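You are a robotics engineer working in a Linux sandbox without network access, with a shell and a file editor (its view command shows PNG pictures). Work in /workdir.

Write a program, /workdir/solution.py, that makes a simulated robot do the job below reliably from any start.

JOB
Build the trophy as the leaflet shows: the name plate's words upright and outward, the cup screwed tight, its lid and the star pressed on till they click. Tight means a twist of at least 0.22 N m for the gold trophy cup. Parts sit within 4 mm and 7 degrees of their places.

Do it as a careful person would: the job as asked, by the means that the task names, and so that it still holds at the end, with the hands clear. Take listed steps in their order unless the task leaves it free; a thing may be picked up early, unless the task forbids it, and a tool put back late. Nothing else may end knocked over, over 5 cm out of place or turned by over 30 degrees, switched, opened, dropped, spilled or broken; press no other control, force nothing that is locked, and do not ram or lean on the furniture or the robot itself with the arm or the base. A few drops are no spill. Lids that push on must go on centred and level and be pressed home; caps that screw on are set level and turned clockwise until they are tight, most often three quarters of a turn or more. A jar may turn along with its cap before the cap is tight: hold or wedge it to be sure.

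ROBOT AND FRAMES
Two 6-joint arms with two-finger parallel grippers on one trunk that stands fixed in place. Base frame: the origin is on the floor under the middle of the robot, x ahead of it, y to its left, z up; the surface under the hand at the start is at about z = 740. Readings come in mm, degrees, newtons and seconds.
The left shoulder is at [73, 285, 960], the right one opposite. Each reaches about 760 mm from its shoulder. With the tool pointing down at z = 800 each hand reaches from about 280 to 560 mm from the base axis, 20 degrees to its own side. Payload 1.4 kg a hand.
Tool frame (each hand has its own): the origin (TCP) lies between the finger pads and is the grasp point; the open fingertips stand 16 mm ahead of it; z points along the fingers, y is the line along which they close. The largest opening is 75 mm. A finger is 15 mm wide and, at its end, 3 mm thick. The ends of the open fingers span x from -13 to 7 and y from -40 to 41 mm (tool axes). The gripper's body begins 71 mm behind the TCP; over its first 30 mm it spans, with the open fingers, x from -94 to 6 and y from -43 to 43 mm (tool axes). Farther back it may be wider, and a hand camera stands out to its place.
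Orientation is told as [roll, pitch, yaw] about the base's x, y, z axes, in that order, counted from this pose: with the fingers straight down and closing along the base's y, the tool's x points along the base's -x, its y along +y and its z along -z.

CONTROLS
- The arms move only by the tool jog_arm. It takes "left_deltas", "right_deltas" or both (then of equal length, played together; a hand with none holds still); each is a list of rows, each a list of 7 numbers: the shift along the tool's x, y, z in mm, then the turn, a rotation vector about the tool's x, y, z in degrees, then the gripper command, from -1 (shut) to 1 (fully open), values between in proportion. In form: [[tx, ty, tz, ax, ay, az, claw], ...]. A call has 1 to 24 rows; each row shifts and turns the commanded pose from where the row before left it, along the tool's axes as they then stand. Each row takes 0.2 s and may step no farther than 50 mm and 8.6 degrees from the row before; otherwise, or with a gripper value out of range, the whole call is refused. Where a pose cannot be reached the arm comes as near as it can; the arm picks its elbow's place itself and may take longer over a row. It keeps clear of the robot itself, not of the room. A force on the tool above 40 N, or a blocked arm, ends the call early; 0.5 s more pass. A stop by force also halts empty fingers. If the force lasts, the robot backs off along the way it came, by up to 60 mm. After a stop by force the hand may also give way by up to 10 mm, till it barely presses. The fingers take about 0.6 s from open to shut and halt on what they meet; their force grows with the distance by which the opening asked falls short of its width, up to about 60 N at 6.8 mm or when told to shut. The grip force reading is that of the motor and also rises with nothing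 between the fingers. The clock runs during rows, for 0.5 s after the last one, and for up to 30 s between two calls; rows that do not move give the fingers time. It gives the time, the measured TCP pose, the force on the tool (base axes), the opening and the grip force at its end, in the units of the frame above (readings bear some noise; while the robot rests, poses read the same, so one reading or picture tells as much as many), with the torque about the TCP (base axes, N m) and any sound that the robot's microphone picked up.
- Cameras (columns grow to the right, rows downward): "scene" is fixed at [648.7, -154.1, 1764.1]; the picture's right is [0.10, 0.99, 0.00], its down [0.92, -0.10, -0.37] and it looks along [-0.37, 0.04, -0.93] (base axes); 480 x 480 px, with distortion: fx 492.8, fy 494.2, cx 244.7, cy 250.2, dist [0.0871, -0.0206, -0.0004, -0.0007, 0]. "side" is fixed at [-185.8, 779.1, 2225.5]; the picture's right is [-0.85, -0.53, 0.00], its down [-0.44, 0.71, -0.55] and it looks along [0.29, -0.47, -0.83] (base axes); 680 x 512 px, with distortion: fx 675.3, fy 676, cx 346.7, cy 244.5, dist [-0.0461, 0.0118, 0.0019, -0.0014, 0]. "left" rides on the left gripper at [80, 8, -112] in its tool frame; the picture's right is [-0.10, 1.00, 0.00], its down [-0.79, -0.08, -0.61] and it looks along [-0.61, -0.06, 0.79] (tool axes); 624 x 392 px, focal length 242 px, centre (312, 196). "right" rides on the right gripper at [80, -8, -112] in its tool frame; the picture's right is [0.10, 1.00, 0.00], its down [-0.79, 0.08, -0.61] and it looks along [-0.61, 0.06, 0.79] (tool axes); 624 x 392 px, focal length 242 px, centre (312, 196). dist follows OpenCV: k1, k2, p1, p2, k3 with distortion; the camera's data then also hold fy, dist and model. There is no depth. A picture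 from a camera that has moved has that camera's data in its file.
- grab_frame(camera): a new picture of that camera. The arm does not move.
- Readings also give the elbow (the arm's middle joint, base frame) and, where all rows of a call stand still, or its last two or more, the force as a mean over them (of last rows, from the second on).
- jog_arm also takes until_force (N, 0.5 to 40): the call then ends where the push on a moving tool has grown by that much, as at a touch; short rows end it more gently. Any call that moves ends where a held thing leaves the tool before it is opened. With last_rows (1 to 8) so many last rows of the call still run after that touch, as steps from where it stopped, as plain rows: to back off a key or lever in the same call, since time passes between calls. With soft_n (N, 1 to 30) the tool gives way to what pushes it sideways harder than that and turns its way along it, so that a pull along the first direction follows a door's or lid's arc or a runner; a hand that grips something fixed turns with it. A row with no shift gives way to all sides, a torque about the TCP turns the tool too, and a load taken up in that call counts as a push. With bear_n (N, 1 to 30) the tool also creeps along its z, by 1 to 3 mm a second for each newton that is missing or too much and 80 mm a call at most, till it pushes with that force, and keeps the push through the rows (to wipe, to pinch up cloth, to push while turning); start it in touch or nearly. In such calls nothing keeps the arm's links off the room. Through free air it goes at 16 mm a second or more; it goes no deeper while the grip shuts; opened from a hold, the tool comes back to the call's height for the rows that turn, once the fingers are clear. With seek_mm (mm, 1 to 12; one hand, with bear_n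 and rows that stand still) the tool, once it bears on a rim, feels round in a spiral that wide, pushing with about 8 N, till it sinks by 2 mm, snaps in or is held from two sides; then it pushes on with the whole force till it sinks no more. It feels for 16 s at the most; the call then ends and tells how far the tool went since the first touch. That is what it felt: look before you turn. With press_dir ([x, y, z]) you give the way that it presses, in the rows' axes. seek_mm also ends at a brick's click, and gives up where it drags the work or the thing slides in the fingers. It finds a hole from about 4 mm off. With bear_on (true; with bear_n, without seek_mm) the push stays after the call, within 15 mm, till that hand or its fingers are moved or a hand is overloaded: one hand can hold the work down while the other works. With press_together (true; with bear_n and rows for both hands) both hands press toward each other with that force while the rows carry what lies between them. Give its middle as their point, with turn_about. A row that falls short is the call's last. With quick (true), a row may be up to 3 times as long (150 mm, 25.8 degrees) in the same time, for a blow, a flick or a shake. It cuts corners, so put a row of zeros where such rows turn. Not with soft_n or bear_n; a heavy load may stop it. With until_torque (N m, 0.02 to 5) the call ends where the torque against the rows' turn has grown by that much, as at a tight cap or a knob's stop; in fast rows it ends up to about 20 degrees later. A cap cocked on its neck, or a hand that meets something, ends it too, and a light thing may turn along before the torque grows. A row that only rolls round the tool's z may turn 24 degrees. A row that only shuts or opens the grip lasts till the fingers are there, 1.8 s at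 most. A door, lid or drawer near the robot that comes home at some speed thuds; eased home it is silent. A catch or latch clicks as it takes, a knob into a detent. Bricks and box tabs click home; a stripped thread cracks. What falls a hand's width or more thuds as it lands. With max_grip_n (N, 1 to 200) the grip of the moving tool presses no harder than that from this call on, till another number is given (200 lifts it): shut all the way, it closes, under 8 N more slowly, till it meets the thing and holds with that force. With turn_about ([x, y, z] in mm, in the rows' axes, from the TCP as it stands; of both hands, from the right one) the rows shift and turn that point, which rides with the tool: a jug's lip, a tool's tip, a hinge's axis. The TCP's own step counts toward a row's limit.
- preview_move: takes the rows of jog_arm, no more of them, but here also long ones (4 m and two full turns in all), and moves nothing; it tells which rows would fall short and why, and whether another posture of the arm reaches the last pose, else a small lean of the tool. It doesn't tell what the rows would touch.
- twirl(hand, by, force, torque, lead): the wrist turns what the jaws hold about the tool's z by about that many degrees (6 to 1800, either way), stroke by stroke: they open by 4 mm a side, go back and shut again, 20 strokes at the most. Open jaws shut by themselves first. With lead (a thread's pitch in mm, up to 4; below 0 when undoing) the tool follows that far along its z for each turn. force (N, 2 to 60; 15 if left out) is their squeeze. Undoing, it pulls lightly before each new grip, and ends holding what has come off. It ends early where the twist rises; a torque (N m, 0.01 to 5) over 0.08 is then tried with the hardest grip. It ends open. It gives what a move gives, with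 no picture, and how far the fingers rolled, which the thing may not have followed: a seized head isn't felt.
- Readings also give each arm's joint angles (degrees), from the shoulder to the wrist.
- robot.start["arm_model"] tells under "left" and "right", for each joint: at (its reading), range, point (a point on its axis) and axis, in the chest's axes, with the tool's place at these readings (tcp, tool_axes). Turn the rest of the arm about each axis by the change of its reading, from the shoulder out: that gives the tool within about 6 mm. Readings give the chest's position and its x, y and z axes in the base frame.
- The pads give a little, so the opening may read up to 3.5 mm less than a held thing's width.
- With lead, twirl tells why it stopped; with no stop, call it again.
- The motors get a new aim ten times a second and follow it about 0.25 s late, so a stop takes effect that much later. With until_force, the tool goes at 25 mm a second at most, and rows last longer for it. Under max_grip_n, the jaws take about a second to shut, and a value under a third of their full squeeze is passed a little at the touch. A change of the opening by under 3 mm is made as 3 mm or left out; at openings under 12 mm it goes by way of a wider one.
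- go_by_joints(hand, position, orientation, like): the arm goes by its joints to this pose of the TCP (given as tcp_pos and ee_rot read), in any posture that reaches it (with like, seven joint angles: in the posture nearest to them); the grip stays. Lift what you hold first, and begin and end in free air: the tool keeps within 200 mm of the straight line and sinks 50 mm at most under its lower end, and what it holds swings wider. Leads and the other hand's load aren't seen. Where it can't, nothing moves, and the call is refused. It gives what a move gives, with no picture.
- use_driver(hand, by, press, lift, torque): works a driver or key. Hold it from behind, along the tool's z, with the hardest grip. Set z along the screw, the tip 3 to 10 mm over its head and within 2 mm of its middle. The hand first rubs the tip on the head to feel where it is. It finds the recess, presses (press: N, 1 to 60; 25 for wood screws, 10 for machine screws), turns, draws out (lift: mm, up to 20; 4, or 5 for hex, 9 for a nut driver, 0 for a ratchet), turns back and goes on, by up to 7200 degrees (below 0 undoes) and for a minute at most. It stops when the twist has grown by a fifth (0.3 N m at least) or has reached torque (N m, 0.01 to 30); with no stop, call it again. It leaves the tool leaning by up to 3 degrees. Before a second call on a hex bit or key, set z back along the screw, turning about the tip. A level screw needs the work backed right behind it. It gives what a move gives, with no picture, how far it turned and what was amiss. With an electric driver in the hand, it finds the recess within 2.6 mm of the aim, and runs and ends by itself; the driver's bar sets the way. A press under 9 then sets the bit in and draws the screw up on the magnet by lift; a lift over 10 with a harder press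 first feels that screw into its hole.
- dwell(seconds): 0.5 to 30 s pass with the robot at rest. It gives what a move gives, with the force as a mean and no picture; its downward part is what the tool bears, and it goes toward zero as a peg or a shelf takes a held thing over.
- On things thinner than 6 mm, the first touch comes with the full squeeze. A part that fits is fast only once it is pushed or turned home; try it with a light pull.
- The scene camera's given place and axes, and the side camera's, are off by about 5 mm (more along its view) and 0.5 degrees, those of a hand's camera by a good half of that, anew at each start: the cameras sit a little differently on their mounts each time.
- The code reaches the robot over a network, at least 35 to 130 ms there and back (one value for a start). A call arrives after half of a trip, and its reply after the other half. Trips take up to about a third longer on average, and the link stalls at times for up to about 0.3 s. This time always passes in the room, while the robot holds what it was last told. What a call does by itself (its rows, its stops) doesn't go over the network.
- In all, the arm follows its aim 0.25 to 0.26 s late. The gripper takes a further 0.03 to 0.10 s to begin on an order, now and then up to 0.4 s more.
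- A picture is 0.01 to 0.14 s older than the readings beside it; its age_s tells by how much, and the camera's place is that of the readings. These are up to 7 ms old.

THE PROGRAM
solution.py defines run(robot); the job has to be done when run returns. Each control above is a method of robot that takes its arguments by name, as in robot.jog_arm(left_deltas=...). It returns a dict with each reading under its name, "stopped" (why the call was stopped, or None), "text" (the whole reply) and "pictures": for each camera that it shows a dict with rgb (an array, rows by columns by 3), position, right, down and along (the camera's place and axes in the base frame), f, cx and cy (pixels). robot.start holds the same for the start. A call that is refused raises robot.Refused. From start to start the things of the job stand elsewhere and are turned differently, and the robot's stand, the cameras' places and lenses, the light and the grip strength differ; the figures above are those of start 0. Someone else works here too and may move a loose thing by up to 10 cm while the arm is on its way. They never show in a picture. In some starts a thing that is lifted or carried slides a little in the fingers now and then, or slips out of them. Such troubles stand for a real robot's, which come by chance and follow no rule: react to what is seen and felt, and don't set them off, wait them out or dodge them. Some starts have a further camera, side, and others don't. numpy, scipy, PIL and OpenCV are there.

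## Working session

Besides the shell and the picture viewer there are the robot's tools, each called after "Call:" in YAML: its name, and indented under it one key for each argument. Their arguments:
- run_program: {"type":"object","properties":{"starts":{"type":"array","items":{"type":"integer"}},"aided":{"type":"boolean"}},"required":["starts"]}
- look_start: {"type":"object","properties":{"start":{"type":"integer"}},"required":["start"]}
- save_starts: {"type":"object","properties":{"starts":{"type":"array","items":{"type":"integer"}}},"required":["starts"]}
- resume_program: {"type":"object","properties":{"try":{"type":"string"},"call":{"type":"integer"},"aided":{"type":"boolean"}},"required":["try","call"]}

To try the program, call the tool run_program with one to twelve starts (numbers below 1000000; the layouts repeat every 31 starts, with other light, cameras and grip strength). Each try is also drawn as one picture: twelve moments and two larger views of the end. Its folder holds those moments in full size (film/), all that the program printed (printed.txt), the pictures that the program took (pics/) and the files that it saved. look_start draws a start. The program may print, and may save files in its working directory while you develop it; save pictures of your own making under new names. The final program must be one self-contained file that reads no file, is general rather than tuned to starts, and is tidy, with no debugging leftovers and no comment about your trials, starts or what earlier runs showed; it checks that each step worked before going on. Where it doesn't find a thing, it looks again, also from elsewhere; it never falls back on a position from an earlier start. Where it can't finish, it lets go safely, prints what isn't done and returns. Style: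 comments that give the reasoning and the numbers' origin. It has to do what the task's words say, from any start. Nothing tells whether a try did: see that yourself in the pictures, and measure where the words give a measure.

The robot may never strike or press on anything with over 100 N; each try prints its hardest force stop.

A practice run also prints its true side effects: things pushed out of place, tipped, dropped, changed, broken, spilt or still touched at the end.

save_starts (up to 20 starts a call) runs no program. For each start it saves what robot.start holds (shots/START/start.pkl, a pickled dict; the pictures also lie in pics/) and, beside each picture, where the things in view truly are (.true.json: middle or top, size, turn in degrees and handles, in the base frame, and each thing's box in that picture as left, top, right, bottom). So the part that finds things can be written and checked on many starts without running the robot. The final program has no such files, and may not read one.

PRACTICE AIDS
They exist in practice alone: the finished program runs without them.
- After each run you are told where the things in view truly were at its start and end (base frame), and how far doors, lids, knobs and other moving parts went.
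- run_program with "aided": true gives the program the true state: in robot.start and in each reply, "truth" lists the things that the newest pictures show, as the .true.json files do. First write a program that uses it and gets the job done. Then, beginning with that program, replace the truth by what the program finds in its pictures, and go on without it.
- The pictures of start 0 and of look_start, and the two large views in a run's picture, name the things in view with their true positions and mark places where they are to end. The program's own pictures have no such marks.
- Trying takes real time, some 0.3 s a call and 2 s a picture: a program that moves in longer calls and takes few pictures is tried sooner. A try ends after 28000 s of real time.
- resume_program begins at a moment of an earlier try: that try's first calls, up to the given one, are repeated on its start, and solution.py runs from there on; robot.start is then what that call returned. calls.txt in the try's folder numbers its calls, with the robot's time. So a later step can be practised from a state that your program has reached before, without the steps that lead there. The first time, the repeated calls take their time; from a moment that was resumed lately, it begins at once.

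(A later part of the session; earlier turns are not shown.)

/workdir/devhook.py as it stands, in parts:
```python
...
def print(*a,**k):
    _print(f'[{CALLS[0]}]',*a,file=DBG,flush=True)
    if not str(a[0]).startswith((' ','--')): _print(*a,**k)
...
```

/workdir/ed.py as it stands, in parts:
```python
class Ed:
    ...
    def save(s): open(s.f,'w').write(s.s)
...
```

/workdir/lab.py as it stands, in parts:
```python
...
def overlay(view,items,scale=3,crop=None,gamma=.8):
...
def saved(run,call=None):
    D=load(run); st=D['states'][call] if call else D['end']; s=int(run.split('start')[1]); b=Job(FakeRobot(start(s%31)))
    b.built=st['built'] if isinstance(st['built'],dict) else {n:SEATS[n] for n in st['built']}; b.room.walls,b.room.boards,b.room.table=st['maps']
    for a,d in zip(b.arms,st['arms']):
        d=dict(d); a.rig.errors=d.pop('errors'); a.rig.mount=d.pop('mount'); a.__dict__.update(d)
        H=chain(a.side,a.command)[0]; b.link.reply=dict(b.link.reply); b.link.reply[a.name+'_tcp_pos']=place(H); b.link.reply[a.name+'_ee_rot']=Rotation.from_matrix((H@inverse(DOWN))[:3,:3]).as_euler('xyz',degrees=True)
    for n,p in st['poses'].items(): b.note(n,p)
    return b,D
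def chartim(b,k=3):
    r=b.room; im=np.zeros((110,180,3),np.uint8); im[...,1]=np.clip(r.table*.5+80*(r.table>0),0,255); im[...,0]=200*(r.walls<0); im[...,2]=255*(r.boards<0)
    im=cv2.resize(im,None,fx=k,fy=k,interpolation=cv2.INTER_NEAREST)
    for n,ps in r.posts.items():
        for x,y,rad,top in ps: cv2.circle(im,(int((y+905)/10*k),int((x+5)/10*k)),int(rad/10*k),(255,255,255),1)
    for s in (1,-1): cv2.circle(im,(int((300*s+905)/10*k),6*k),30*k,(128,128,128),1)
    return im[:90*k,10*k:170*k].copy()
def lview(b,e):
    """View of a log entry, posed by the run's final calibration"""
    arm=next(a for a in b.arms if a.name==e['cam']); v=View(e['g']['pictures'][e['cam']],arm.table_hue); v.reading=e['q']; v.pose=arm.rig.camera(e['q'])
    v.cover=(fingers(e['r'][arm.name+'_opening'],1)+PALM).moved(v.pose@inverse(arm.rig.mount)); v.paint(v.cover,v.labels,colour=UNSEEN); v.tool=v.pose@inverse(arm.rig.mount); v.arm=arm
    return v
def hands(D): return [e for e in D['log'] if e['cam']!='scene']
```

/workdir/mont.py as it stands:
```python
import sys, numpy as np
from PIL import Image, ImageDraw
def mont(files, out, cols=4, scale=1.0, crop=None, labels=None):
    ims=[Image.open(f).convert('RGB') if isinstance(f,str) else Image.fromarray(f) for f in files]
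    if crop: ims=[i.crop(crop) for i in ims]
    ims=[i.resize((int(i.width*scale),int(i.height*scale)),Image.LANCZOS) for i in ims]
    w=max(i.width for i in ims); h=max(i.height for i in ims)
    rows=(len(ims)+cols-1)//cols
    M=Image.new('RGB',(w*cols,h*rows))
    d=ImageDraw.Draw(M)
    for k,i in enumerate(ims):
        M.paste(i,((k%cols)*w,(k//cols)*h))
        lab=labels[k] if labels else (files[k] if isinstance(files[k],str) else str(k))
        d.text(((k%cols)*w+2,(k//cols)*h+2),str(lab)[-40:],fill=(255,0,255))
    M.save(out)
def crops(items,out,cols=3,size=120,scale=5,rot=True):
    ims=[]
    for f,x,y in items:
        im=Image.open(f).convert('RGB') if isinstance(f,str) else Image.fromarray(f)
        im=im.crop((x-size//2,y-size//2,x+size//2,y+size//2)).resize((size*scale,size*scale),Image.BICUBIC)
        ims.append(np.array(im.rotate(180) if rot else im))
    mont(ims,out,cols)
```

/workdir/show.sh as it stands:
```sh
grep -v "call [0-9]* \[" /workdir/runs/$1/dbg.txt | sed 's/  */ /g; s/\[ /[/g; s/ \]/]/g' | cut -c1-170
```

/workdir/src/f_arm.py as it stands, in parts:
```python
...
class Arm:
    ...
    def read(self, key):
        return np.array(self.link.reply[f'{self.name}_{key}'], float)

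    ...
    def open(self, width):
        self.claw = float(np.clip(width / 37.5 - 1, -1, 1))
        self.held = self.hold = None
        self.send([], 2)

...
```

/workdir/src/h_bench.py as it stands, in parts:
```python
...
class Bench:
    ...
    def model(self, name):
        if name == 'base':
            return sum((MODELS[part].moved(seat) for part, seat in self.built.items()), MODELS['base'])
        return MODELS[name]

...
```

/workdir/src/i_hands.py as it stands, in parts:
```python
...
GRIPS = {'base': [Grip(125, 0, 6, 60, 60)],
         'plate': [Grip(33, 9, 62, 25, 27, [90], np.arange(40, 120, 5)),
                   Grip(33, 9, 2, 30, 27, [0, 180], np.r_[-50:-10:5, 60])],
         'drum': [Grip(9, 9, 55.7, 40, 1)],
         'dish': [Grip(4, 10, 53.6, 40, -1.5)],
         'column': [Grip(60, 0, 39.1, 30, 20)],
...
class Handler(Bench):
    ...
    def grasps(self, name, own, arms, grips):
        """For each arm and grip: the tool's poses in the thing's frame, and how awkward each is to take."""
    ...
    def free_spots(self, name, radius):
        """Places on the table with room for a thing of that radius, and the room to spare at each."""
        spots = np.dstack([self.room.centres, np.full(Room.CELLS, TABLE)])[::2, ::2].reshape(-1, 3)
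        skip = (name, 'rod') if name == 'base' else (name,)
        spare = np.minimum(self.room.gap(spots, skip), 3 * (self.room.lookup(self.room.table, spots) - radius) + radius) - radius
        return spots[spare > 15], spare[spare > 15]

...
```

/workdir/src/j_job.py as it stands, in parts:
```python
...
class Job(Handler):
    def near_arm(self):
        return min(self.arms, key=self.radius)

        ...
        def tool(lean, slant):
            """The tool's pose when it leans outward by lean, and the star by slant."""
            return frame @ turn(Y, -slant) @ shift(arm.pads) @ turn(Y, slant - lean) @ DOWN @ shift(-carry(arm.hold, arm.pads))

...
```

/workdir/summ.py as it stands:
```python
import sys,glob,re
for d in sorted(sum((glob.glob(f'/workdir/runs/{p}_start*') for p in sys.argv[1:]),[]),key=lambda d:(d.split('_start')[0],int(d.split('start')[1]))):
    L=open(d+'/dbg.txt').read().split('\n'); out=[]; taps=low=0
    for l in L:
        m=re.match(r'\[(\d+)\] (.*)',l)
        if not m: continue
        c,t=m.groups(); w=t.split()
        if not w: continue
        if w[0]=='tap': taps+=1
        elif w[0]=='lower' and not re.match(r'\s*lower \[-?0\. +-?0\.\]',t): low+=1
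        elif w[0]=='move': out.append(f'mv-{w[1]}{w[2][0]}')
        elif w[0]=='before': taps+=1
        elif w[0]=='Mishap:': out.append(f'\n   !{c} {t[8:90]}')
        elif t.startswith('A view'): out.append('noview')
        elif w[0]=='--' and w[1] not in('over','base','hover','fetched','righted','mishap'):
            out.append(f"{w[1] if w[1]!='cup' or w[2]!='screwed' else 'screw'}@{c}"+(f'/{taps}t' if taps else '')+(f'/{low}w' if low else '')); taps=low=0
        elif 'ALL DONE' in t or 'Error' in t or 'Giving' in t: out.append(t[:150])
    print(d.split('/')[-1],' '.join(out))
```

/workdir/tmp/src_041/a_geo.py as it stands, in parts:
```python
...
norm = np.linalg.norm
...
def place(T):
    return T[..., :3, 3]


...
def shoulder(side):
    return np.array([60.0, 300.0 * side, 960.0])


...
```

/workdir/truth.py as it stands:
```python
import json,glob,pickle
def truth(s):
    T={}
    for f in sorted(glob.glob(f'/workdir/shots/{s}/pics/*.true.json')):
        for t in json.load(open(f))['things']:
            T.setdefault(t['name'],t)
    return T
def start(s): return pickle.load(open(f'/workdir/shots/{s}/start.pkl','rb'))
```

```bash
cd /workdir && python summ.py 046; ./show.sh 046_start6 | head -150; cat devhook.py
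```

```text
046_start1 kit@55 mv-baser name@102/1t drum@142/3t 
   !145 the dish is not where it was. 
   !285 the dish does not go in. dish@383/43t column@423/5t top@451/2t stem@482/2t cup@524/7t screw@670 lid@705/2t mv-starl star@797/3t ALL DONE
046_start2 kit@55 name@88/1t mv-baser mv-druml drum@167/2t dish@213/5t column@244/2t top@278/2t/3w stem@312/2t cup@349/4t screw@492 
   !495 the lid is not where it was. lid@548/2t mv-starr star@656/7t ALL DONE
046_start3 kit@55 mv-basel name@107/1t mv-baser drum@176/6t dish@209/2t mv-columnl column@267/5t top@300/2t mv-stemr stem@354/2t cup@394/5t screw@541 mv-lidr lid@595/2t mv-starl 
   !664 the star does not swivel. 
   !673 the right arm stopped: stopped in row 14 (right hand): the held thing left the too mv-starr star@782/5t ALL DONE
046_start4 kit@55 mv-baser name@107/1t drum@146/2t dish@180/2t mv-columnl column@235/2t top@266/2t 
   !278 the stem is not in the fingers as it should be. stem@321/4t/2w cup@351/3t screw@500 
   !512 the right arm stopped: stopped in row 9 (right hand): the held thing left the tool 
   !532 the fingers did not close on the lid as they should. 
   !551 the fingers did not close on the lid as they should. 
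   !572 the fingers did not close on the lid as they should. 
   !592 the fingers did not close on the lid as they should. 
   !612 the fingers did not close on the lid as they should. 
   !631 the fingers did not close on the lid as they should. 
   !649 the fingers did not close on the lid as they should.
046_start5 kit@55 mv-basel name@104/1t drum@138/2t dish@173/2t/1w mv-columnl column@230/4t top@263/2t mv-steml stem@313/2t mv-cupl cup@370/6t screw@514 lid@548/2t mv-starr star@646/4t ALL DONE
046_start6 kit@55 mv-baser 
   !58 the base is not where it was. mv-baser 
   !119 the plate is not seen on its seat. name@130/1t drum@163/2t 
   !163 there is no way to move the dish. 
   !176 there is no way to move the dish. 
   !183 there is no way to move the dish. 
   !194 there is no way to move the dish. 
   !205 there is no way to move the dish. 
   !212 there is no way to move the dish. 
   !223 there is no way to move the dish. 
   !234 there is no way to move the dish.
[55] -- kit found call 55 clock 102.9 cpu 28
[55] frame [-1.54 0.72] -0.26 scale 0.73 missing set() base:0.4/0 plate:1.1 drum:1.9 dish:1.8 column:1.3 top:3.0 stem:1.3 cup:0.5 lid:0.7 star:0.8/-0 stand:1.1/-0
[55] move base right 2.3 [300. 180. 740.] -30.00000000000003 25.000000000000004
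[58] sight base 0.02 0.05 [13.95 9.44 0.18] [0.01 0. 5.66]
[58] sight base 0.06 0.11 [47.01 11.4 1.12] [-0.01 -0.02 -8.05]
[58] Mishap: the base is not where it was.
[58] insert_plate>turn_base_for_plate>move>fetch>locate
[59] truth base [568.0, -291.0, 824.0] y4 t0 | plate [549.0, -47.0, 763.0] y-66 t2 | drum [460.0, 166.0, 749.0] y-95 t0 | dish [481.0, -345.0, 746.0] y18 t0 | column [331
[59] -- mishap call 59 clock 134.7 cpu 29
[67] sight base 0.22 0.08 [0.65 23. 0.22] [0.02 0. 4.14]
[67] sight base 0.34 0.13 [71.71 29.08 1.94] [0.02 -0.03 3.23]
[67] sight plate 0.51 0.51 [-2.09 -1.03 0.27] [0.01 -0.01 -0.01]
[67] sight drum 0.8 0.83 [-2.23 -2.34 -0.26] [0.01 -0. 0.]
[67] sight dish 0.79 0.86 [-0.44 0.05 0.22] [-0. -0. -0.]
[67] sight column 0.68 0.77 [-1.16 0.13 -0.25] [0.02 0.06 0.]
[67] sight top 0.72 0.8 [-0.83 0.31 0.7] [-0.01 -0.01 -0.]
[67] sight stem 0.71 0.78 [-1.61 -1.31 -0.2] [-0. 0. 0.]
[67] sight cup 0.69 0.77 [-1.79 -0.91 0.31] [-0.01 0. 0.]
[67] sight lid 0.87 0.87 [-0.89 -0. -0.09] [-0.02 0.01 0.]
[67] sight star 0.65 0.63 [-1.51 -1.04 -0.21] [0. -0. 0.48]
[67] sight stand 0.69 0.6 [-2.14 -1.04 0.32] [0.01 -0.01 -0.]
[69] sight base 0.05 0.06 [-3.83 5.18 -0.1] [0. -0. 0.96]
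[69] sight base 0.1 0.14 [33.2 -11.43 0.84] [-0.01 -0. 0.36]
[71] sight base 0.04 0.05 [10.66 13.95 0.38] [0.02 0.01 1.16]
[71] sight base 0.13 0.09 [24.63 24.17 0.46] [0.03 0.01 3.32]
[71] stock ['base'] {'base': array([562.72, -289.85, 740.])}
[71] move base right 2.6 [300. 180. 740.] -30.00000000000003 25.0
[74] sight base 0.81 0.72 [2.81 1.37 -3.04] [-0.09 0.11 0.14]
[80] shut base 5.2 [-1.46 -0.99 -1.27] [0.04 0.18 0.02]
[82] hold base 0.48 0.56 [-2.17 0.28 7.2] [-0.07 -0.55 0.12] 5.2
[85] hold base 0.54 0.61 [-0.76 0.13 2.85] [-0.09 -0.56 0.11] 5.2
[92] sight base 0.75 0.71 [-4.72 -2.58 0.03] [0.06 0.14 0.81]
[92] -- base call 92 clock 188.4 cpu 32
[95] sight plate 0.78 0.75 [1.79 1.43 -0.84] [0.03 -0. -0.38]
[101] shut plate 61.1 [0.02 -1.05 0.27] [-0.02 -0.08 0.04]
[103] hold plate 0.68 0.75 [-0.57 0.21 0.59] [-0.01 -0.24 -0.01] 61.1
[105] -- hover call 105 clock 213.7 cpu 32
[106] hold plate 0.68 0.52 [0.01 -0.12 0.36] [0.01 -0.36 -0.05] 61.1
[106] sight base 0.66 0.7 [0.92 3.3 2.05] [0.07 0.11 -0.86]
[108] hold plate 0.73 0.5 [0.38 -0.04 -0.53] [0.01 -0.25 -0.03] 61.1
[108] sight base 0.67 0.69 [-0.04 0.44 2.14] [-0.03 0. 0.47]
[112] before [-2.26 -5.25 21.7]
[113] leant [-1.13 -0.43 19.22] [-0.9 -1.6 0.2]
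[114] corner [0.27 -0.98 12.79] [-0.9 0.8 -0.6]
[115] both [-0.41 -0.94 7.46] [-0.2 -1.8 1.2]
[116] home [-1.09 -0.54 0.28] [-1.1 -1.3 0.6]
[119] sight base 0.82 0.68 [0.32 0.02 1.32] [0.07 0.1 -0.36]
[119] seated plate 0.68 0.29 [-0.08 -0.67 1.53]
[119] Mishap: the plate is not seen on its seat.
[119] insert_plate>release
[120] truth base [297.0, 174.0, 824.0] y-30 t0 | plate [275.0, 136.0, 764.0] y-30 t0 | drum [460.0, 166.0, 749.0] y-95 t0 | dish [481.0, -345.0, 746.0] y18 t0 | column [3
[120] -- mishap call 120 clock 231.8 cpu 33
[128] sight base 0.8 0.71 [-1.83 -3.2 -0.63] [0.02 -0.03 -0.17]
[128] sight base 0.8 0.7 [-0.05 -0.02 -0.47] [0.01 -0.02 0.07]
[128] seated plate 0.95 0.78 [-0.2 -0.46 1.1]
[128] sight drum 0.93 0.94 [1.6 1.81 0.02] [-0. -0.01 0.]
[128] sight dish 0.58 0.71 [-3.54 0.48 -0.22] [0. 0. -0.]
[128] sight column 0.85 0.85 [0.41 -1.05 -0.6] [-0.04 0.01 0.]
[128] sight top 0.87 0.77 [-0.63 -0.52 0.07] [-0.01 -0. 0.]
[128] sight stem 0.9 0.92 [0.94 0.74 0.02] [0. 0. -0.]
[128] sight cup 0.21 0.25 [-18.88 16.85 -0.5] [-0.01 0.01 -0.]
[128] sight cup 0.21 0.25 [-18.91 16.88 -0.5] [-0.01 0.01 -0.]
[128] sight lid 0.91 0.92 [-0.22 -0.29 0.04] [-0. -0. -0.]
[128] sight star 0.83 0.72 [0.06 0.75 0.02] [0. -0. -1.73]
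[128] sight stand 0.88 0.74 [-1.34 -0.98 0.07] [-0.01 -0.01 0.08]
[130] sight cup 0.87 0.91 [-0.38 4.39 1.07] [-0. 0.01 0.]
[130] -- name plate put in call 130 clock 248.8 cpu 33
[130] -- base within reach call 130 clock 248.8 cpu 33
[130] bring drum left 0.0 0 264
[133] sight drum 0.89 0.92 [-1.07 0.09 0.61] [-0.02 -0.04 -0.]
[138] shut drum 54.6 [-0.14 0.11 -1.95] [-0.01 0.33 0.13]
[140] hold drum 0.85 0.91 [0.02 -0.05 0.63] [-0. -0.22 -0.] 54.6
[142] hold drum 0.85 0.91 [-0.1 0.03 0.13] [-0.03 -0.09 -0.] 54.6
[142] sight base 0.76 0.76 [-0.76 0.94 1.45] [0.05 0.06 0.36]
[147] hold drum 0.85 0.9 [0.02 0.01 -0.02] [-0.02 0.02 -0.] 54.6
[147] sight base 0.79 0.78 [-0.07 -0.83 1.46] [0.04 0.06 0.04]
[147] -- over drum call 147 clock 271.3 cpu 34
[150] tap [2.55 4.3] [2.29 4.49 3.83] [4.74 3.46 -0.52] [0.6 -0.9 -1.3]
[154] tap [0. 0.] [0.05 -0.04 4.09] [-0.2 0.71 -6.34] [-1.2 -0.1 -1.]
[155] deeper [-0.15 0.68 -7.93] [1. -0.5 -0.7]
[156] lower [0. 0.] 13.908548371740494 [0.38 0.1 -15.73] [0. -0.5 -1.]
[157] lower [0. 0.] 31.4517593716364 [0.26 0.15 -33.5] [0.1 -0.5 -0.3]
[158] lower [0. 0.] 49.499229039349416 [-0.03 0.3 -52.09] [0.7 0.2 0.]
[159] lower [0. 0.] 68.09190255230214 [0.12 0.21 -68.47] [-0.3 -0.2 0.5]
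[160] lower [0. 0.] 79.787865559692 [0.51 -0.08 -79.26] [0.1 1.1 4.]
[163] sight base 0.82 0.8 [-0.01 0.79 0.74] [0.09 -0. 0.1]
[163] seated drum 0.94 0.82 [-0.85 0.2 1.53]
[163] -- drum put on call 163 clock 292.5 cpu 34
[163] Mishap: there is no way to move the dish.
[163] thread>bring>relay>move
[164] truth base [297.0, 174.0, 824.0] y-30 t0 | plate [275.0, 136.0, 764.0] y-30 t0 | drum [298.0, 177.0, 779.0] y-108 t0 | dish [481.0, -345.0, 746.0] y18 t0 | column [
[164] -- mishap call 164 clock 292.5 cpu 35
[172] sight base 0.85 0.83 [0.31 -0.03 2.12] [-0.03 -0.02 -0.55]
[172] sight dish 0.33 0.32 [-23.18 7.24 -0.63] [-0. 0. 0.]
[172] sight dish 0.33 0.32 [-23.18 7.24 -0.63] [-0. 0. 0.]
[172] sight column 0.84 0.86 [0.66 0.17 -0.41] [-0.02 0.01 0.]
[172] sight top 0.89 0.78 [0.75 0.51 0.03] [-0.01 -0. 0.]
[172] sight stem 0.91 0.91 [0.66 0.3 -0.05] [-0. -0. -0.]
[172] sight cup 0.34 0.55 [1.14 -2.91 0.31] [0. -0. 0.]
[172] sight lid 0.9 0.9 [0.89 0.11 -0.11] [0. 0. 0.]
[172] sight star 0.84 0.74 [0.85 0.2 0.07] [0. -0. 0.01]
[172] sight stand 0.96 0.76 [0.77 0.31 0.25] [-0.01 -0.01 -0.13]
[174] sight dish 0.0 0.0 [0. 0. 0.] [-0. 0. 0.]
[174] sight dish 0.0 0.0 [0. 0. 0.] [-0. 0. 0.]
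[176] sight dish 0.76 0.84 [4.59 -0.57 -0.07] [0. 0. -0.]
[176] Mishap: there is no way to move the dish.
[176] thread>bring>relay>move
[177] truth base [297.0, 174.0, 824.0] y-30 t0 | plate [275.0, 136.0, 764.0] y-30 t0 | drum [298.0, 177.0, 779.0] y-108 t0 | dish [481.0, -345.0, 746.0] y18 t0 | column [
[177] -- mishap call 177 clock 307.0 cpu 36
[183] sight base 0.88 0.85 [-0.23 0.43 1.99] [-0.03 -0.04 0.33]
[183] sight dish 0.5 0.69 [-0.72 0.32 -0.06] [0. 0. -0.]
[183] sight column 0.84 0.86 [-0.52 0.49 -0.61] [-0.03 0.01 0.]
[183] sight top 0.89 0.79 [-1.05 1.44 -0.09] [-0. -0. -0.]
[183] sight stem 0.93 0.92 [-0.45 0.52 0.02] [0. 0. 0.]
[183] sight cup 0.36 0.55 [0.47 0.02 -0.01] [0. -0. -0.]
[183] sight lid 0.87 0.89 [-0.98 1.23 0.02] [-0. -0. 0.]
[183] sight star 0.81 0.72 [-0.62 0.5 -0.02] [0. -0. -0.21]
[183] sight stand 0.92 0.75 [-0.63 0.5 -0.05] [0. -0.01 0.07]
[183] Mishap: there is no way to move the dish.
[183] thread>bring>relay>move
[184] truth base [297.0, 174.0, 824.0] y-30 t0 | plate [275.0, 136.0, 764.0] y-30 t0 | drum [298.0, 177.0, 779.0] y-108 t0 | dish [481.0, -345.0, 746.0] y18 t0 | column [
[184] -- mishap call 184 clock 313.8 cpu 37
[190] sight base 0.88 0.83 [0.2 -0.57 1.72] [0.01 -0.08 -0.07]
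[190] sight dish 0.41 0.43 [-12.94 17.38 -0.86] [-0. 0. -0.]
[190] sight dish 0.41 0.43 [-12.94 17.38 -0.86] [-0. 0. -0.]
[190] sight column 0.84 0.85 [-0.04 -0.48 -0.71] [-0.03 0. 0.]
[190] sight top 0.89 0.77 [-0.33 -1.18 0.01] [-0. -0. -0.]
[190] sight stem 0.89 0.91 [0.05 -0.67 -0.05] [0. 0. -0.]
[190] sight cup 0.37 0.56 [-0.52 -0.61 0.24] [0. -0.01 -0.]
[190] sight lid 0.9 0.91 [0.01 -1.09 -0.] [-0. -0. -0.]
[190] sight star 0.8 0.72 [0.29 -0.94 0.07] [0. -0. 0.4]
[190] sight stand 0.95 0.76 [0.12 -0.95 0.09] [-0. -0.01 -0.08]
[192] sight dish 0.0 0.0 [0. 0. 0.] [-0. -0. 0.]
[192] sight dish 0.0 0.0 [0. 0. 0.] [-0. -0. 0.]
[194] sight dish 0.73 0.82 [1.13 -1.35 -0.11] [0. 0. -0.]
[194] Mishap: there is no way to move the dish.
[194] thread>bring>relay>move
[195] truth base [297.0, 174.0, 824.0] y-30 t0 | plate [275.0, 136.0, 764.0] y-30 t0 | drum [298.0, 177.0, 779.0] y-108 t0 | dish [481.0, -345.0, 746.0] y18 t0 | column [
[195] -- mishap call 195 clock 325.9 cpu 38
[201] sight base 0.88 0.83 [0.25 0.64 1.77] [0.03 -0.06 0.18]
[201] sight dish 0.34 0.29 [-30.97 9.07 -0.84] [0. 0. 0.]
[201] sight dish 0.34 0.29 [-30.97 9.07 -0.84] [0. 0. 0.]
[201] sight column 0.84 0.85 [1.13 0.76 -0.71] [-0.03 0.01 0.]
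[201] sight top 0.86 0.77 [2.38 2.12 -0.06] [-0. -0. 0.]
[201] sight stem 0.92 0.92 [0.62 0.97 -0.] [-0. -0. -0.]
[201] sight cup 0.3 0.48 [-2.08 1.35 0.14] [0.01 -0.01 -0.]
[201] sight cup 0.3 0.48 [-2.08 1.35 0.14] [0.01 -0.01 -0.]
[201] sight lid 0.86 0.89 [1.37 1.34 -0.04] [-0. -0. -0.]
[201] sight star 0.8 0.72 [0.63 1.39 0.05] [0. -0. 0.06]
[201] sight stand 0.96 0.77 [0.96 1.63 0.08] [-0.01 -0.01 0.23]


import sys, pickle, time, traceback
np.set_printoptions(precision=2,suppress=True,linewidth=170)
TN={'trophy base':'base','parts stand':'stand','white marble drum':'drum','gold column dish':'dish','blue column':'column','silver column top':'top','gold cup stem':'stem','gold trophy cup':'cup','gold cup lid':'lid','red star':'star','silver name plate':'plate'}
TT={}; LOG=[]; CALLS=[0]; B=[None]
class Spy:
    def __init__(s,robot): s.robot=robot; s.start=robot.start; s.Refused=robot.Refused; s.note(robot.start)
    def note(s,r):
        for t in r.get('truth') or []: TT[TN.get(t['name'],t['name'])]=t
    def __getattr__(s,k):
        def f(**kw):
            CALLS[0]+=1; r=getattr(s.robot,k)(**kw); s.note(r)
            if k=='grab_frame':
                b=B[0]; arm=next((a for a in b.arms if a.name==kw['camera']),None)
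                LOG.append(dict(call=CALLS[0],cam=kw['camera'],g=r,r=b.link.reply,q=arm.q if arm else None,held=arm.held if arm else None,hold=arm.hold if arm else None,poses=dict(b.poses),built=dict(b.built)))
            elif k!='preview_move':
                ex=[l for l in r['text'].split('\n') if l and 'joints allow a turn' not in l and not l.startswith(('left_','right_','chest','clock','stopped: None','stops'))]
                if ex: print('   call',CALLS[0],ex)
            return r
        return f
def compare(poses):
    A=[];Bb=[];N=[]
    for k,t in TT.items():
        if k in poses:
            m=MODELS['stand' if k=='rack' else k].middle; A.append(carry(poses[k],m)[:2]); Bb.append(t['centre'][:2]); N.append((k,t))
    if len(A)<2: return
    A=np.array(A);Bb=np.array(Bb); a,b=A-A.mean(0),Bb-Bb.mean(0); th=np.degrees(np.arctan2((a[:,0]*b[:,1]-a[:,1]*b[:,0]).sum(),(a*b).sum())); e=a@turn(Z,th)[:2,:2].T-b
    print('  frame',A.mean(0)-Bb.mean(0),round(th,2),'scale',round(100*(norm(a)/norm(b)-1),2),'missing',set(KIT)-set(poses)-{'rack'},' '.join(f"{k}:{norm(x):.1f}"+(f"/{wrap(heading(poses[k][:3,0])+th-t['yaw']):.0f}" if k in SYMMETRY else '') for (k,t),x in zip(N,e)))
def state(b):
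    return dict(poses=dict(b.poses),built=dict(b.built),clicked=set(b.clicked),lost=b.lost_at,maps=(b.room.walls,b.room.boards,b.room.table),arms=[{k:v for k,v in a.__dict__.items() if k not in('link','rig')}|dict(errors=a.rig.errors,mount=a.rig.mount) for a in b.arms],TT=dict(TT),call=CALLS[0])
def restore(b,st):
    b.built=st['built'] if isinstance(st['built'],dict) else {n:SEATS[n] for n in st['built']}; b.room.walls,b.room.boards,b.room.table=st['maps']; TT.update(st['TT']); CALLS[0]=st['call']; b.clicked=st.get('clicked',set()); b.lost_at=st.get('lost',b.lost_at)
    for a,d in zip(b.arms,st['arms']):
        d=dict(d); a.rig.errors=d.pop('errors'); a.rig.mount=d.pop('mount'); a.__dict__.update(d)
    for n,p in st['poses'].items(): b.note(n,p)
STATES={}
MOVES=[]
_follow=Arm.follow
def _traced(a,path,free=True,rest=1):
    q0,b0=a.q,a.bias.copy()
    try: _follow(a,path,free,rest)
    finally: MOVES.append(dict(call=CALLS[0],arm=a.name,q0=q0,path=np.array(path),free=free,bias=b0,cmd=a.command.copy(),trim=a.push.copy(),q=a.q,motors=a.motors,err=place(a.pose)-place(a.rig.tool(np.array(path[-1]))),F=a.force,held=a.held,who=traceback.extract_stack()[-2].name))
Arm.follow=_traced
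_print=print; DBG=open('dbg.txt','w')
def print(*a,**k):
    _print(f'[{CALLS[0]}]',*a,file=DBG,flush=True)
    if not str(a[0]).startswith((' ','--')): _print(*a,**k)
def mark(tag): STATES[CALLS[0]]=pickle.loads(pickle.dumps(state(B[0]))); print(f'-- {tag} call {CALLS[0]} clock {B[0].link.reply["clock"]} cpu {time.process_time():.0f}')
def run(robot):
    spy=Spy(robot); b=B[0]=(Job if 'Job' in globals() else Bench)(spy)
    try:
        if RESUME: restore(b,pickle.loads(RESUME))
        experiment(b)
    except Exception: print(' '+traceback.format_exc()); print('>'.join(f.name for f in traceback.extract_tb(sys.exc_info()[2])[1:]),repr(sys.exc_info()[1]))
    finally:
        pickle.dump(dict(log=LOG,moves=MOVES,states=STATES,end=state(b)),open('log.pkl','wb'))
def tr(b,*names):
    if not TT: return
    b.link.robot.grab_frame(camera='scene')
    print('  truth',' | '.join(f"{n} {TT[n]['centre']} y{TT[n]['yaw']:.0f} t{TT[n].get('tilt')}" for n in names if n in TT))
```

```bash
cd /workdir && cat > tmp/t6.py <<'E'
exec(open('/workdir/lab.py').read())
b,D=saved('046_start6',164)
print({n:place(T).round() for n,T in b.poses.items()})
name='dish'
for arm,grip,tools,taking in b.grasps(name,(name,),b.arms,GRIPS[name]): print(arm.name,len(tools),taking.min() if len(taking) else None)
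spots,spare=b.free_spots(name,32); near=b.near_arm()
prices=((norm((spots - shoulder(near.side))[:, :2], axis=1) - 400) / 50) ** 2 + (np.maximum(80 - spare, 0) / 20) ** 2
o=np.argsort(prices); print(len(spots)); print(np.c_[spots[o[:400:10]],prices[o[:400:10]],norm((spots-shoulder(-1))[o[:400:10],:2],axis=1)])
cv2.imwrite('tmp/o.png',chartim(b,5)[...,::-1])
E
python tmp/t6.py
```

```text
{'dish': array([ 477., -345.,  740.]), 'column': array([327., -42., 740.]), 'top': array([ 444., -468.,  740.]), 'stem': array([350.,  63., 740.]), 'lid': array([ 375., -211.,  740.]), 'star': array([433.,  35., 748.]), 'stand': array([555., -70., 740.]), 'cup': array([452., -51., 740.]), 'base': array([294., 179., 740.])}
left 0 None
right 229 0.006334449397426511
1112
[[ 460.    300.    740.      0.    721.11]
 [ 460.    400.    740.      0.1   806.23]
 [ 480.    260.    740.      0.19  700.  ]
 [ 480.    400.    740.      0.41  816.33]
 [ 500.    340.    740.      0.7   776.66]
 [ 500.    200.    740.      1.05  666.03]
 [ 520.    260.    740.      1.52  724.71]
 [ 380.    380.    740.      1.97  751.53]
 [ 380.    340.    740.      2.4   715.54]
 [ 420.    420.    740.      2.73  804.98]
 [ 400.    420.    740.      3.18  796.24]
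 [ 360.    340.    740.      3.79  706.82]
 [ 360.    320.    740.      4.32  688.77]
 [ 540.    420.    740.      4.8   865.33]
 [ 420.    220.    740.      5.29  632.46]
 [ 260.   -160.    740.      5.82  244.13]
 [ 560.    140.    740.      6.25  666.03]
 [ 320.    380.    740.      6.55  728.01]
 [ 460.    140.    740.      7.15  594.64]
 [ 320.    340.    740.      7.77  690.8 ]
 [ 300.    400.    740.      8.2   740.  ]
 [ 300.    380.    740.      8.65  721.11]
 [ 280.   -100.    740.      9.31  297.32]
 [ 340.    440.    740.      9.78  791.2 ]
 [ 260.    -40.    740.     10.3   328.02]
 [ 480.    460.    740.     10.59  868.33]
 [ 360.   -120.    740.     10.98  349.86]
 [ 560.     80.    740.     11.53  628.01]
 [ 520.    460.    740.     12.64  888.37]
 [ 640.    260.    740.     13.16  806.23]
 [ 640.    380.    740.     13.77  893.76]
 [ 520.     60.    740.     14.73  584.12]
 [ 300.   -180.    740.     15.98  268.33]
 [ 560.     60.    740.     16.71  616.12]
 [ 280.   -240.    740.     17.5   228.04]
 [ 280.   -260.    740.     18.99  223.61]
 [ 680.    260.    740.     19.95  835.46]
 [ 680.    180.    740.     21.44  784.09]
 [ 680.    320.    740.     22.67  876.81]
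 [ 700.    240.    740.     24.07  837.38]]
```

View /workdir/tmp/o.png

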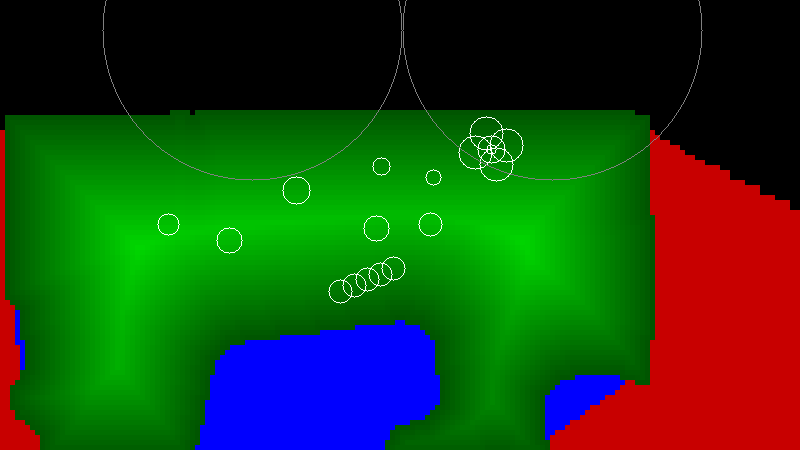

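```bash
cd /workdir && ./show.sh 046_start4 | awk -F'[][]' '$2>=266 && $2<=285 || $2>=500 && $2<=533' | grep -v "sight \(stand\|star\)" | cut -c1-150; grep "truth" runs/046_start4/dbg.txt | sed 's/.*| \(stem[^|]*\)|.*\(lid[^|]*\)|.*/\1 \2/' | head -4;  grep "call 51[0-9] \[" runs/046_start4/dbg.txt | cut -c1-600; sed -n 60,143p src/a_geo.py
```

```text
[266] sight base 0.69 0.62 [-0.36 0.18 -1.44] [0.18 0.08 -0.82]
[266] seated top 0.77 0.81 [-0.05 1.25 2.87]
[266] -- top put on call 266 clock 446.9 cpu 41
[266] bring stem right 0.5 0 242
[269] sight stem 0.41 0.5 [1.46 1.08 1.13] [0.01 0. -0.]
[276] shut stem 21.2 [-0.5 -2.17 -2.87] [-0.67 -0.5 -2.41]
[278] fits [(0.25, 0), (0.25, 7), (0.24, -6), (0.25, 14), (0.27, -15), (0.21, 24), (0.27, -24), (0.2, 34), (0.31, -33), (0.2, 44), (0.28, -44)]
[278] hold stem 0.22 0.31 [-16.53 -0.18 -5.17] [0. -33.35 -0.] 21.2
[278] Mishap: the stem is not in the fingers as it should be.
[278] thread>bring>fetch>observe
[279] truth base [247.0, -130.0, 824.0] y180 t0 | plate [246.0, -86.0, 764.0] y180 t0 | drum [246.0, -133.0, 779.0] y113 t0 | dish [247.0, -133.0, 794
[279] -- mishap call 279 clock 464.1 cpu 41
[500] -- cup screwed tight call 500 clock 859.6 cpu 51
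[500] bring lid right 0.5 15 237
[503] sight lid 0.84 0.87 [-0.04 1.52 1.28] [0.02 -0.01 0.]
[508] shut lid 14.8 [-0.85 -0.09 -0.37] [-0.13 0.2 0.29]
[510] hold lid 0.87 0.87 [0.25 0.13 -0.12] [-0.06 -0.02 0.02] 14.8
[512] Mishap: the right arm stopped: stopped in row 9 (right hand): the held thing left the tool; the commanded pose is now the measured one.
[512] fit_lid>bring>travel>swing>_traced>follow>send
[513] truth base [243.0, -143.0, 824.0] y130 t0 | plate [276.0, -114.0, 764.0] y130 t2 | drum [240.0, -144.0, 779.0] y62 t0 | dish [240.0, -144.0, 794
[513] -- mishap call 513 clock 877.2 cpu 51
[521] sight base 0.85 0.8 [-5.86 -5.81 2.49] [0.03 0.02 3.69]
[521] sight base 0.0 0.0 [0. 0. 0.] [0. 0. -0.]
[521] sight base 0.0 0.0 [0. 0. 0.] [0. 0. -0.]
[521] seated lid 0.62 0.77 [-0.24 -0.21 -2.12]
[521] bring lid right 0.4 15 229
[524] sight lid 0.62 0.74 [0.72 0.55 -2.26] [0.01 0.03 -0.]
[530] shut lid 0.0 [0.3 -0.73 -1.93] [-0.31 0.27 0.37]
[532] Mishap: the fingers did not close on the lid as they should.
[532] fit_lid>bring>fetch>close_on
[533] truth base [243.0, -143.0, 824.0] y130 t0 | plate [276.0, -114.0, 764.0] y130 t2 | drum [240.0, -144.0, 779.0] y62 t0 | dish [240.0, -144.0, 794
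[533] -- mishap call 533 clock 904.3 cpu 52
stem [216.0, 175.0, 769.0] y-53 t0  lid [330.0, 5.0, 755.0] y27 t0 
stem [240.0, -145.0, 885.0] y-88 t0  lid [337.0, 6.0, 755.0] y5 t0 
stem [240.0, -145.0, 885.0] y-88 t0  lid [337.0, 6.0, 755.0] y5 t0 
stem [240.0, -145.0, 885.0] y-88 t0  lid [337.0, 6.0, 755.0] y5 t0 
[511]    call 511 ['stopped in row 9 (right hand): the held thing left the tool; the commanded pose is now the measured one']
def about(point, T):
    """The rotation T, made about the given point."""
    return shift(point) @ T @ shift(-np.asarray(point))


def at(point, T):
    """The orientation of T, put at the given point."""
    T = T.copy()
    T[:3, 3] = point
    return T


def between(A, B, part):
    """The pose that part of the way from A to B."""
    return at(place(A) + part * (place(B) - place(A)), twist(part * rotvec(B @ inverse(A))) @ A)


def heading(vector):
    return np.degrees(np.arctan2(vector[1], vector[0]))


def angle(u, v):
    return np.degrees(np.arctan2(norm(np.cross(u, v)), np.dot(u, v)))


def aligning(u, v):
    """The least rotation that brings direction u onto direction v."""
    axis = np.cross(u, v)
    return twist(axis / max(norm(axis), 1e-12) * angle(u, v))


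def wrap(degrees, period=360):
    return (degrees + period / 2) % period - period / 2


# ---------------------------------------------------------------------------------------------
# The arms' kinematics in closed form. Link lengths and joint ranges are those of
# robot.start["arm_model"], less its third joint, which is locked; the elbow is kept 8 degrees
# short of straight. side is 1 (left) or -1.
# ---------------------------------------------------------------------------------------------

RANGES = np.array([[-148, 173], [-88, 118], [22, 175], [-88, 88], [2, 178], [-118, 118]], float)
UPPER_ARM, FOREARM, WRIST_DROP = 264.0, np.array([245.0, 0, 60]), 74.0
WRIST_TO_TCP = np.array([-44.0, 0, -166.3])


def shoulder(side):
    return np.array([60.0, 300.0 * side, 960.0])


def chain(side, q):
    """Tool pose, joint places and joint axes for joint angles q (any leading shape)."""
    q = np.moveaxis(np.asarray(q, float), -1, 0)
    links = [(shoulder(side), -side * Z, q[0]), (20 * X, Y, q[1]), (UPPER_ARM * Z, Y, q[2] - 90),
             (FOREARM, Y, q[3] - 90), (-WRIST_DROP * Z, side * X, q[4] - 90), (0 * Z, side * Z, q[5])]
    T, places, axes = np.eye(4), [], []
    for offset, axis, degrees in links:
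        T = T @ shift(offset) @ turn(axis, degrees)
        places.append(place(T))
        axes.append(T[..., :3, :3] @ axis)
    return T @ shift(WRIST_TO_TCP) @ DOWN, np.stack(places, -2), np.stack(axes, -2)


def solve_joints(side, T):
    """Elbow-up joint angles for tool poses T (any leading shape); NaN where it is too far."""
    flange = T @ DOWN @ shift(-WRIST_TO_TCP)
    x, y, z = np.moveaxis(place(flange) - shoulder(side), -1, 0)
    azimuth = np.degrees(np.arctan2(y, x))
    M = turn(Z, -azimuth) @ flange
    pitch = np.arctan2(M[..., 0, 2], M[..., 2, 2])
    swing = np.degrees(np.arcsin(np.clip(-M[..., 1, 2], -1, 1)))
    roll = np.degrees(np.arctan2(M[..., 1, 0], M[..., 1, 1]))
    out, up = np.hypot(x, y) - 20 + WRIST_DROP * np.sin(pitch), z + WRIST_DROP * np.cos(pitch)
    span, a, b = np.hypot(out, up), UPPER_ARM, norm(FOREARM)
    with np.errstate(invalid='ignore'):
        lean = np.degrees(np.arctan2(out, up) - np.arccos((a * a + span ** 2 - b * b) / (2 * a * span)))
        bend = np.degrees(np.arccos((span ** 2 - a * a - b * b) / (2 * a * b))) + heading(FOREARM[::2])
    return np.stack([-side * azimuth, lean, bend, np.degrees(pitch) - lean - bend + 180,
                     90 + side * swing, side * roll], -1)


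def leeway(q):
    """Degrees left to the nearest joint limit; very negative where there is no solution."""
    return np.nan_to_num(np.minimum(q - RANGES[:, 0], RANGES[:, 1] - q).min(-1), nan=-999)
```

```bash
cd /workdir && ls runs/046_start4 runs/046_start4/pics | head -30; ls runs/046_start4/pics | wc -l; sed -n 80,120p lab.py; cat tmp/holdpics.py
```

```text
runs/046_start4:
calls.txt
dbg.txt
film
film.png
log.pkl
pics
printed.txt
solution.py

runs/046_start4/pics:
000_left.json
000_left.png
000_right.json
000_right.png
000_scene.json
000_scene.png
000_side.json
000_side.png
008_scene.json
008_scene.png
010_left.json
010_left.png
013_left.json
013_left.png
015_left.json
015_left.png
018_left.json
018_left.png
020_left.json
216
    arm=next(a for a in b.arms if a.name==e['cam']); v=View(e['g']['pictures'][e['cam']],arm.table_hue); v.reading=e['q']; v.pose=arm.rig.camera(e['q'])
    v.cover=(fingers(e['r'][arm.name+'_opening'],1)+PALM).moved(v.pose@inverse(arm.rig.mount)); v.paint(v.cover,v.labels,colour=UNSEEN); v.tool=v.pose@inverse(arm.rig.mount); v.arm=arm
    return v
def hands(D): return [e for e in D['log'] if e['cam']!='scene']
exec(open('/workdir/lab.py').read())
run=sys.argv[1]; calls=[int(c) for c in sys.argv[2:]]
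b,D=saved(run); ims=[]
H=hands(D)
for i,e in enumerate(H):
    if e['call'] in calls:
        v=lview(b,e); own=v.posed(v.arm.rig.mount)
        items=[]
        if e['held']: items=[(b.model(e['held']),e['hold'])]
        uv=own.pixels([0,0,15.])
        ims.append(overlay(own,items,4,(uv[0],uv[1],60)))
from PIL import Image
Image.fromarray(np.hstack(ims)).save('/workdir/tmp/o.png')
```

```bash
cd /workdir && cat > tmp/pics.py <<'E'
exec(open('/workdir/lab.py').read())
# pics.py RUN CALL... : full hand pictures, with noted poses overlaid
run=sys.argv[1]; calls=[int(c) for c in sys.argv[2:]]
b,D=saved(run); ims=[]
for e in hands(D):
    if e['call'] in calls:
        v=lview(b,e); b.built=e['built']
        items=[(b.model(n),T) for n,T in e['poses'].items()]
        if e['held']: items.append((b.model(e['held']),v.tool@e['hold']))
        ims.append(overlay(v,items,2)[:, 174:1074])
ims+= [0*ims[0]]*(len(ims)%2)
from PIL import Image
Image.fromarray(np.vstack([np.hstack(ims[i:i+2]) for i in range(0,len(ims),2)])).save('/workdir/tmp/o.png')
E
python tmp/pics.py 046_start4 269 278 521 524; ./show.sh 046_start4 | awk -F'[][]' '$2>=279 && $2<=300' | cut -c1-150 | head -30
```

```text
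[279] truth base [247.0, -130.0, 824.0] y180 t0 | plate [246.0, -86.0, 764.0] y180 t0 | drum [246.0, -133.0, 779.0] y113 t0 | dish [247.0, -133.0, 794
[279] -- mishap call 279 clock 464.1 cpu 41
[289] sight base 0.65 0.65 [-0.81 -2.04 2.34] [0.06 0.12 0.89]
[289] sight cup 0.3 0.51 [0.9 -2.11 0.22] [0. -0. -0.]
[289] sight lid 0.87 0.88 [0.11 -1.72 0.58] [0. 0. 0.]
[289] sight star 0.8 0.73 [0.32 -1.98 -0.14] [-0. -0. 0.53]
[289] sight stand 0.94 0.77 [-1.5 -2.2 -0.7] [0. 0. -0.03]
[289] bring stem right 0.0 1 240
[293] hold stem 0.77 0.85 [1.64 0.28 -2.83] [-0.02 1.22 0.] 20.9
[293] sight base 0.74 0.68 [0.6 2.31 1.03] [0.36 0.12 0.02]
[298] hold stem 0.8 0.86 [0.37 0. -0.74] [-0.02 -0.26 0.] 20.9
[298] sight base 0.74 0.68 [0.13 -0.98 1.42] [0.28 0.1 -0.02]
[298] -- over stem call 298 clock 502.5 cpu 42
```

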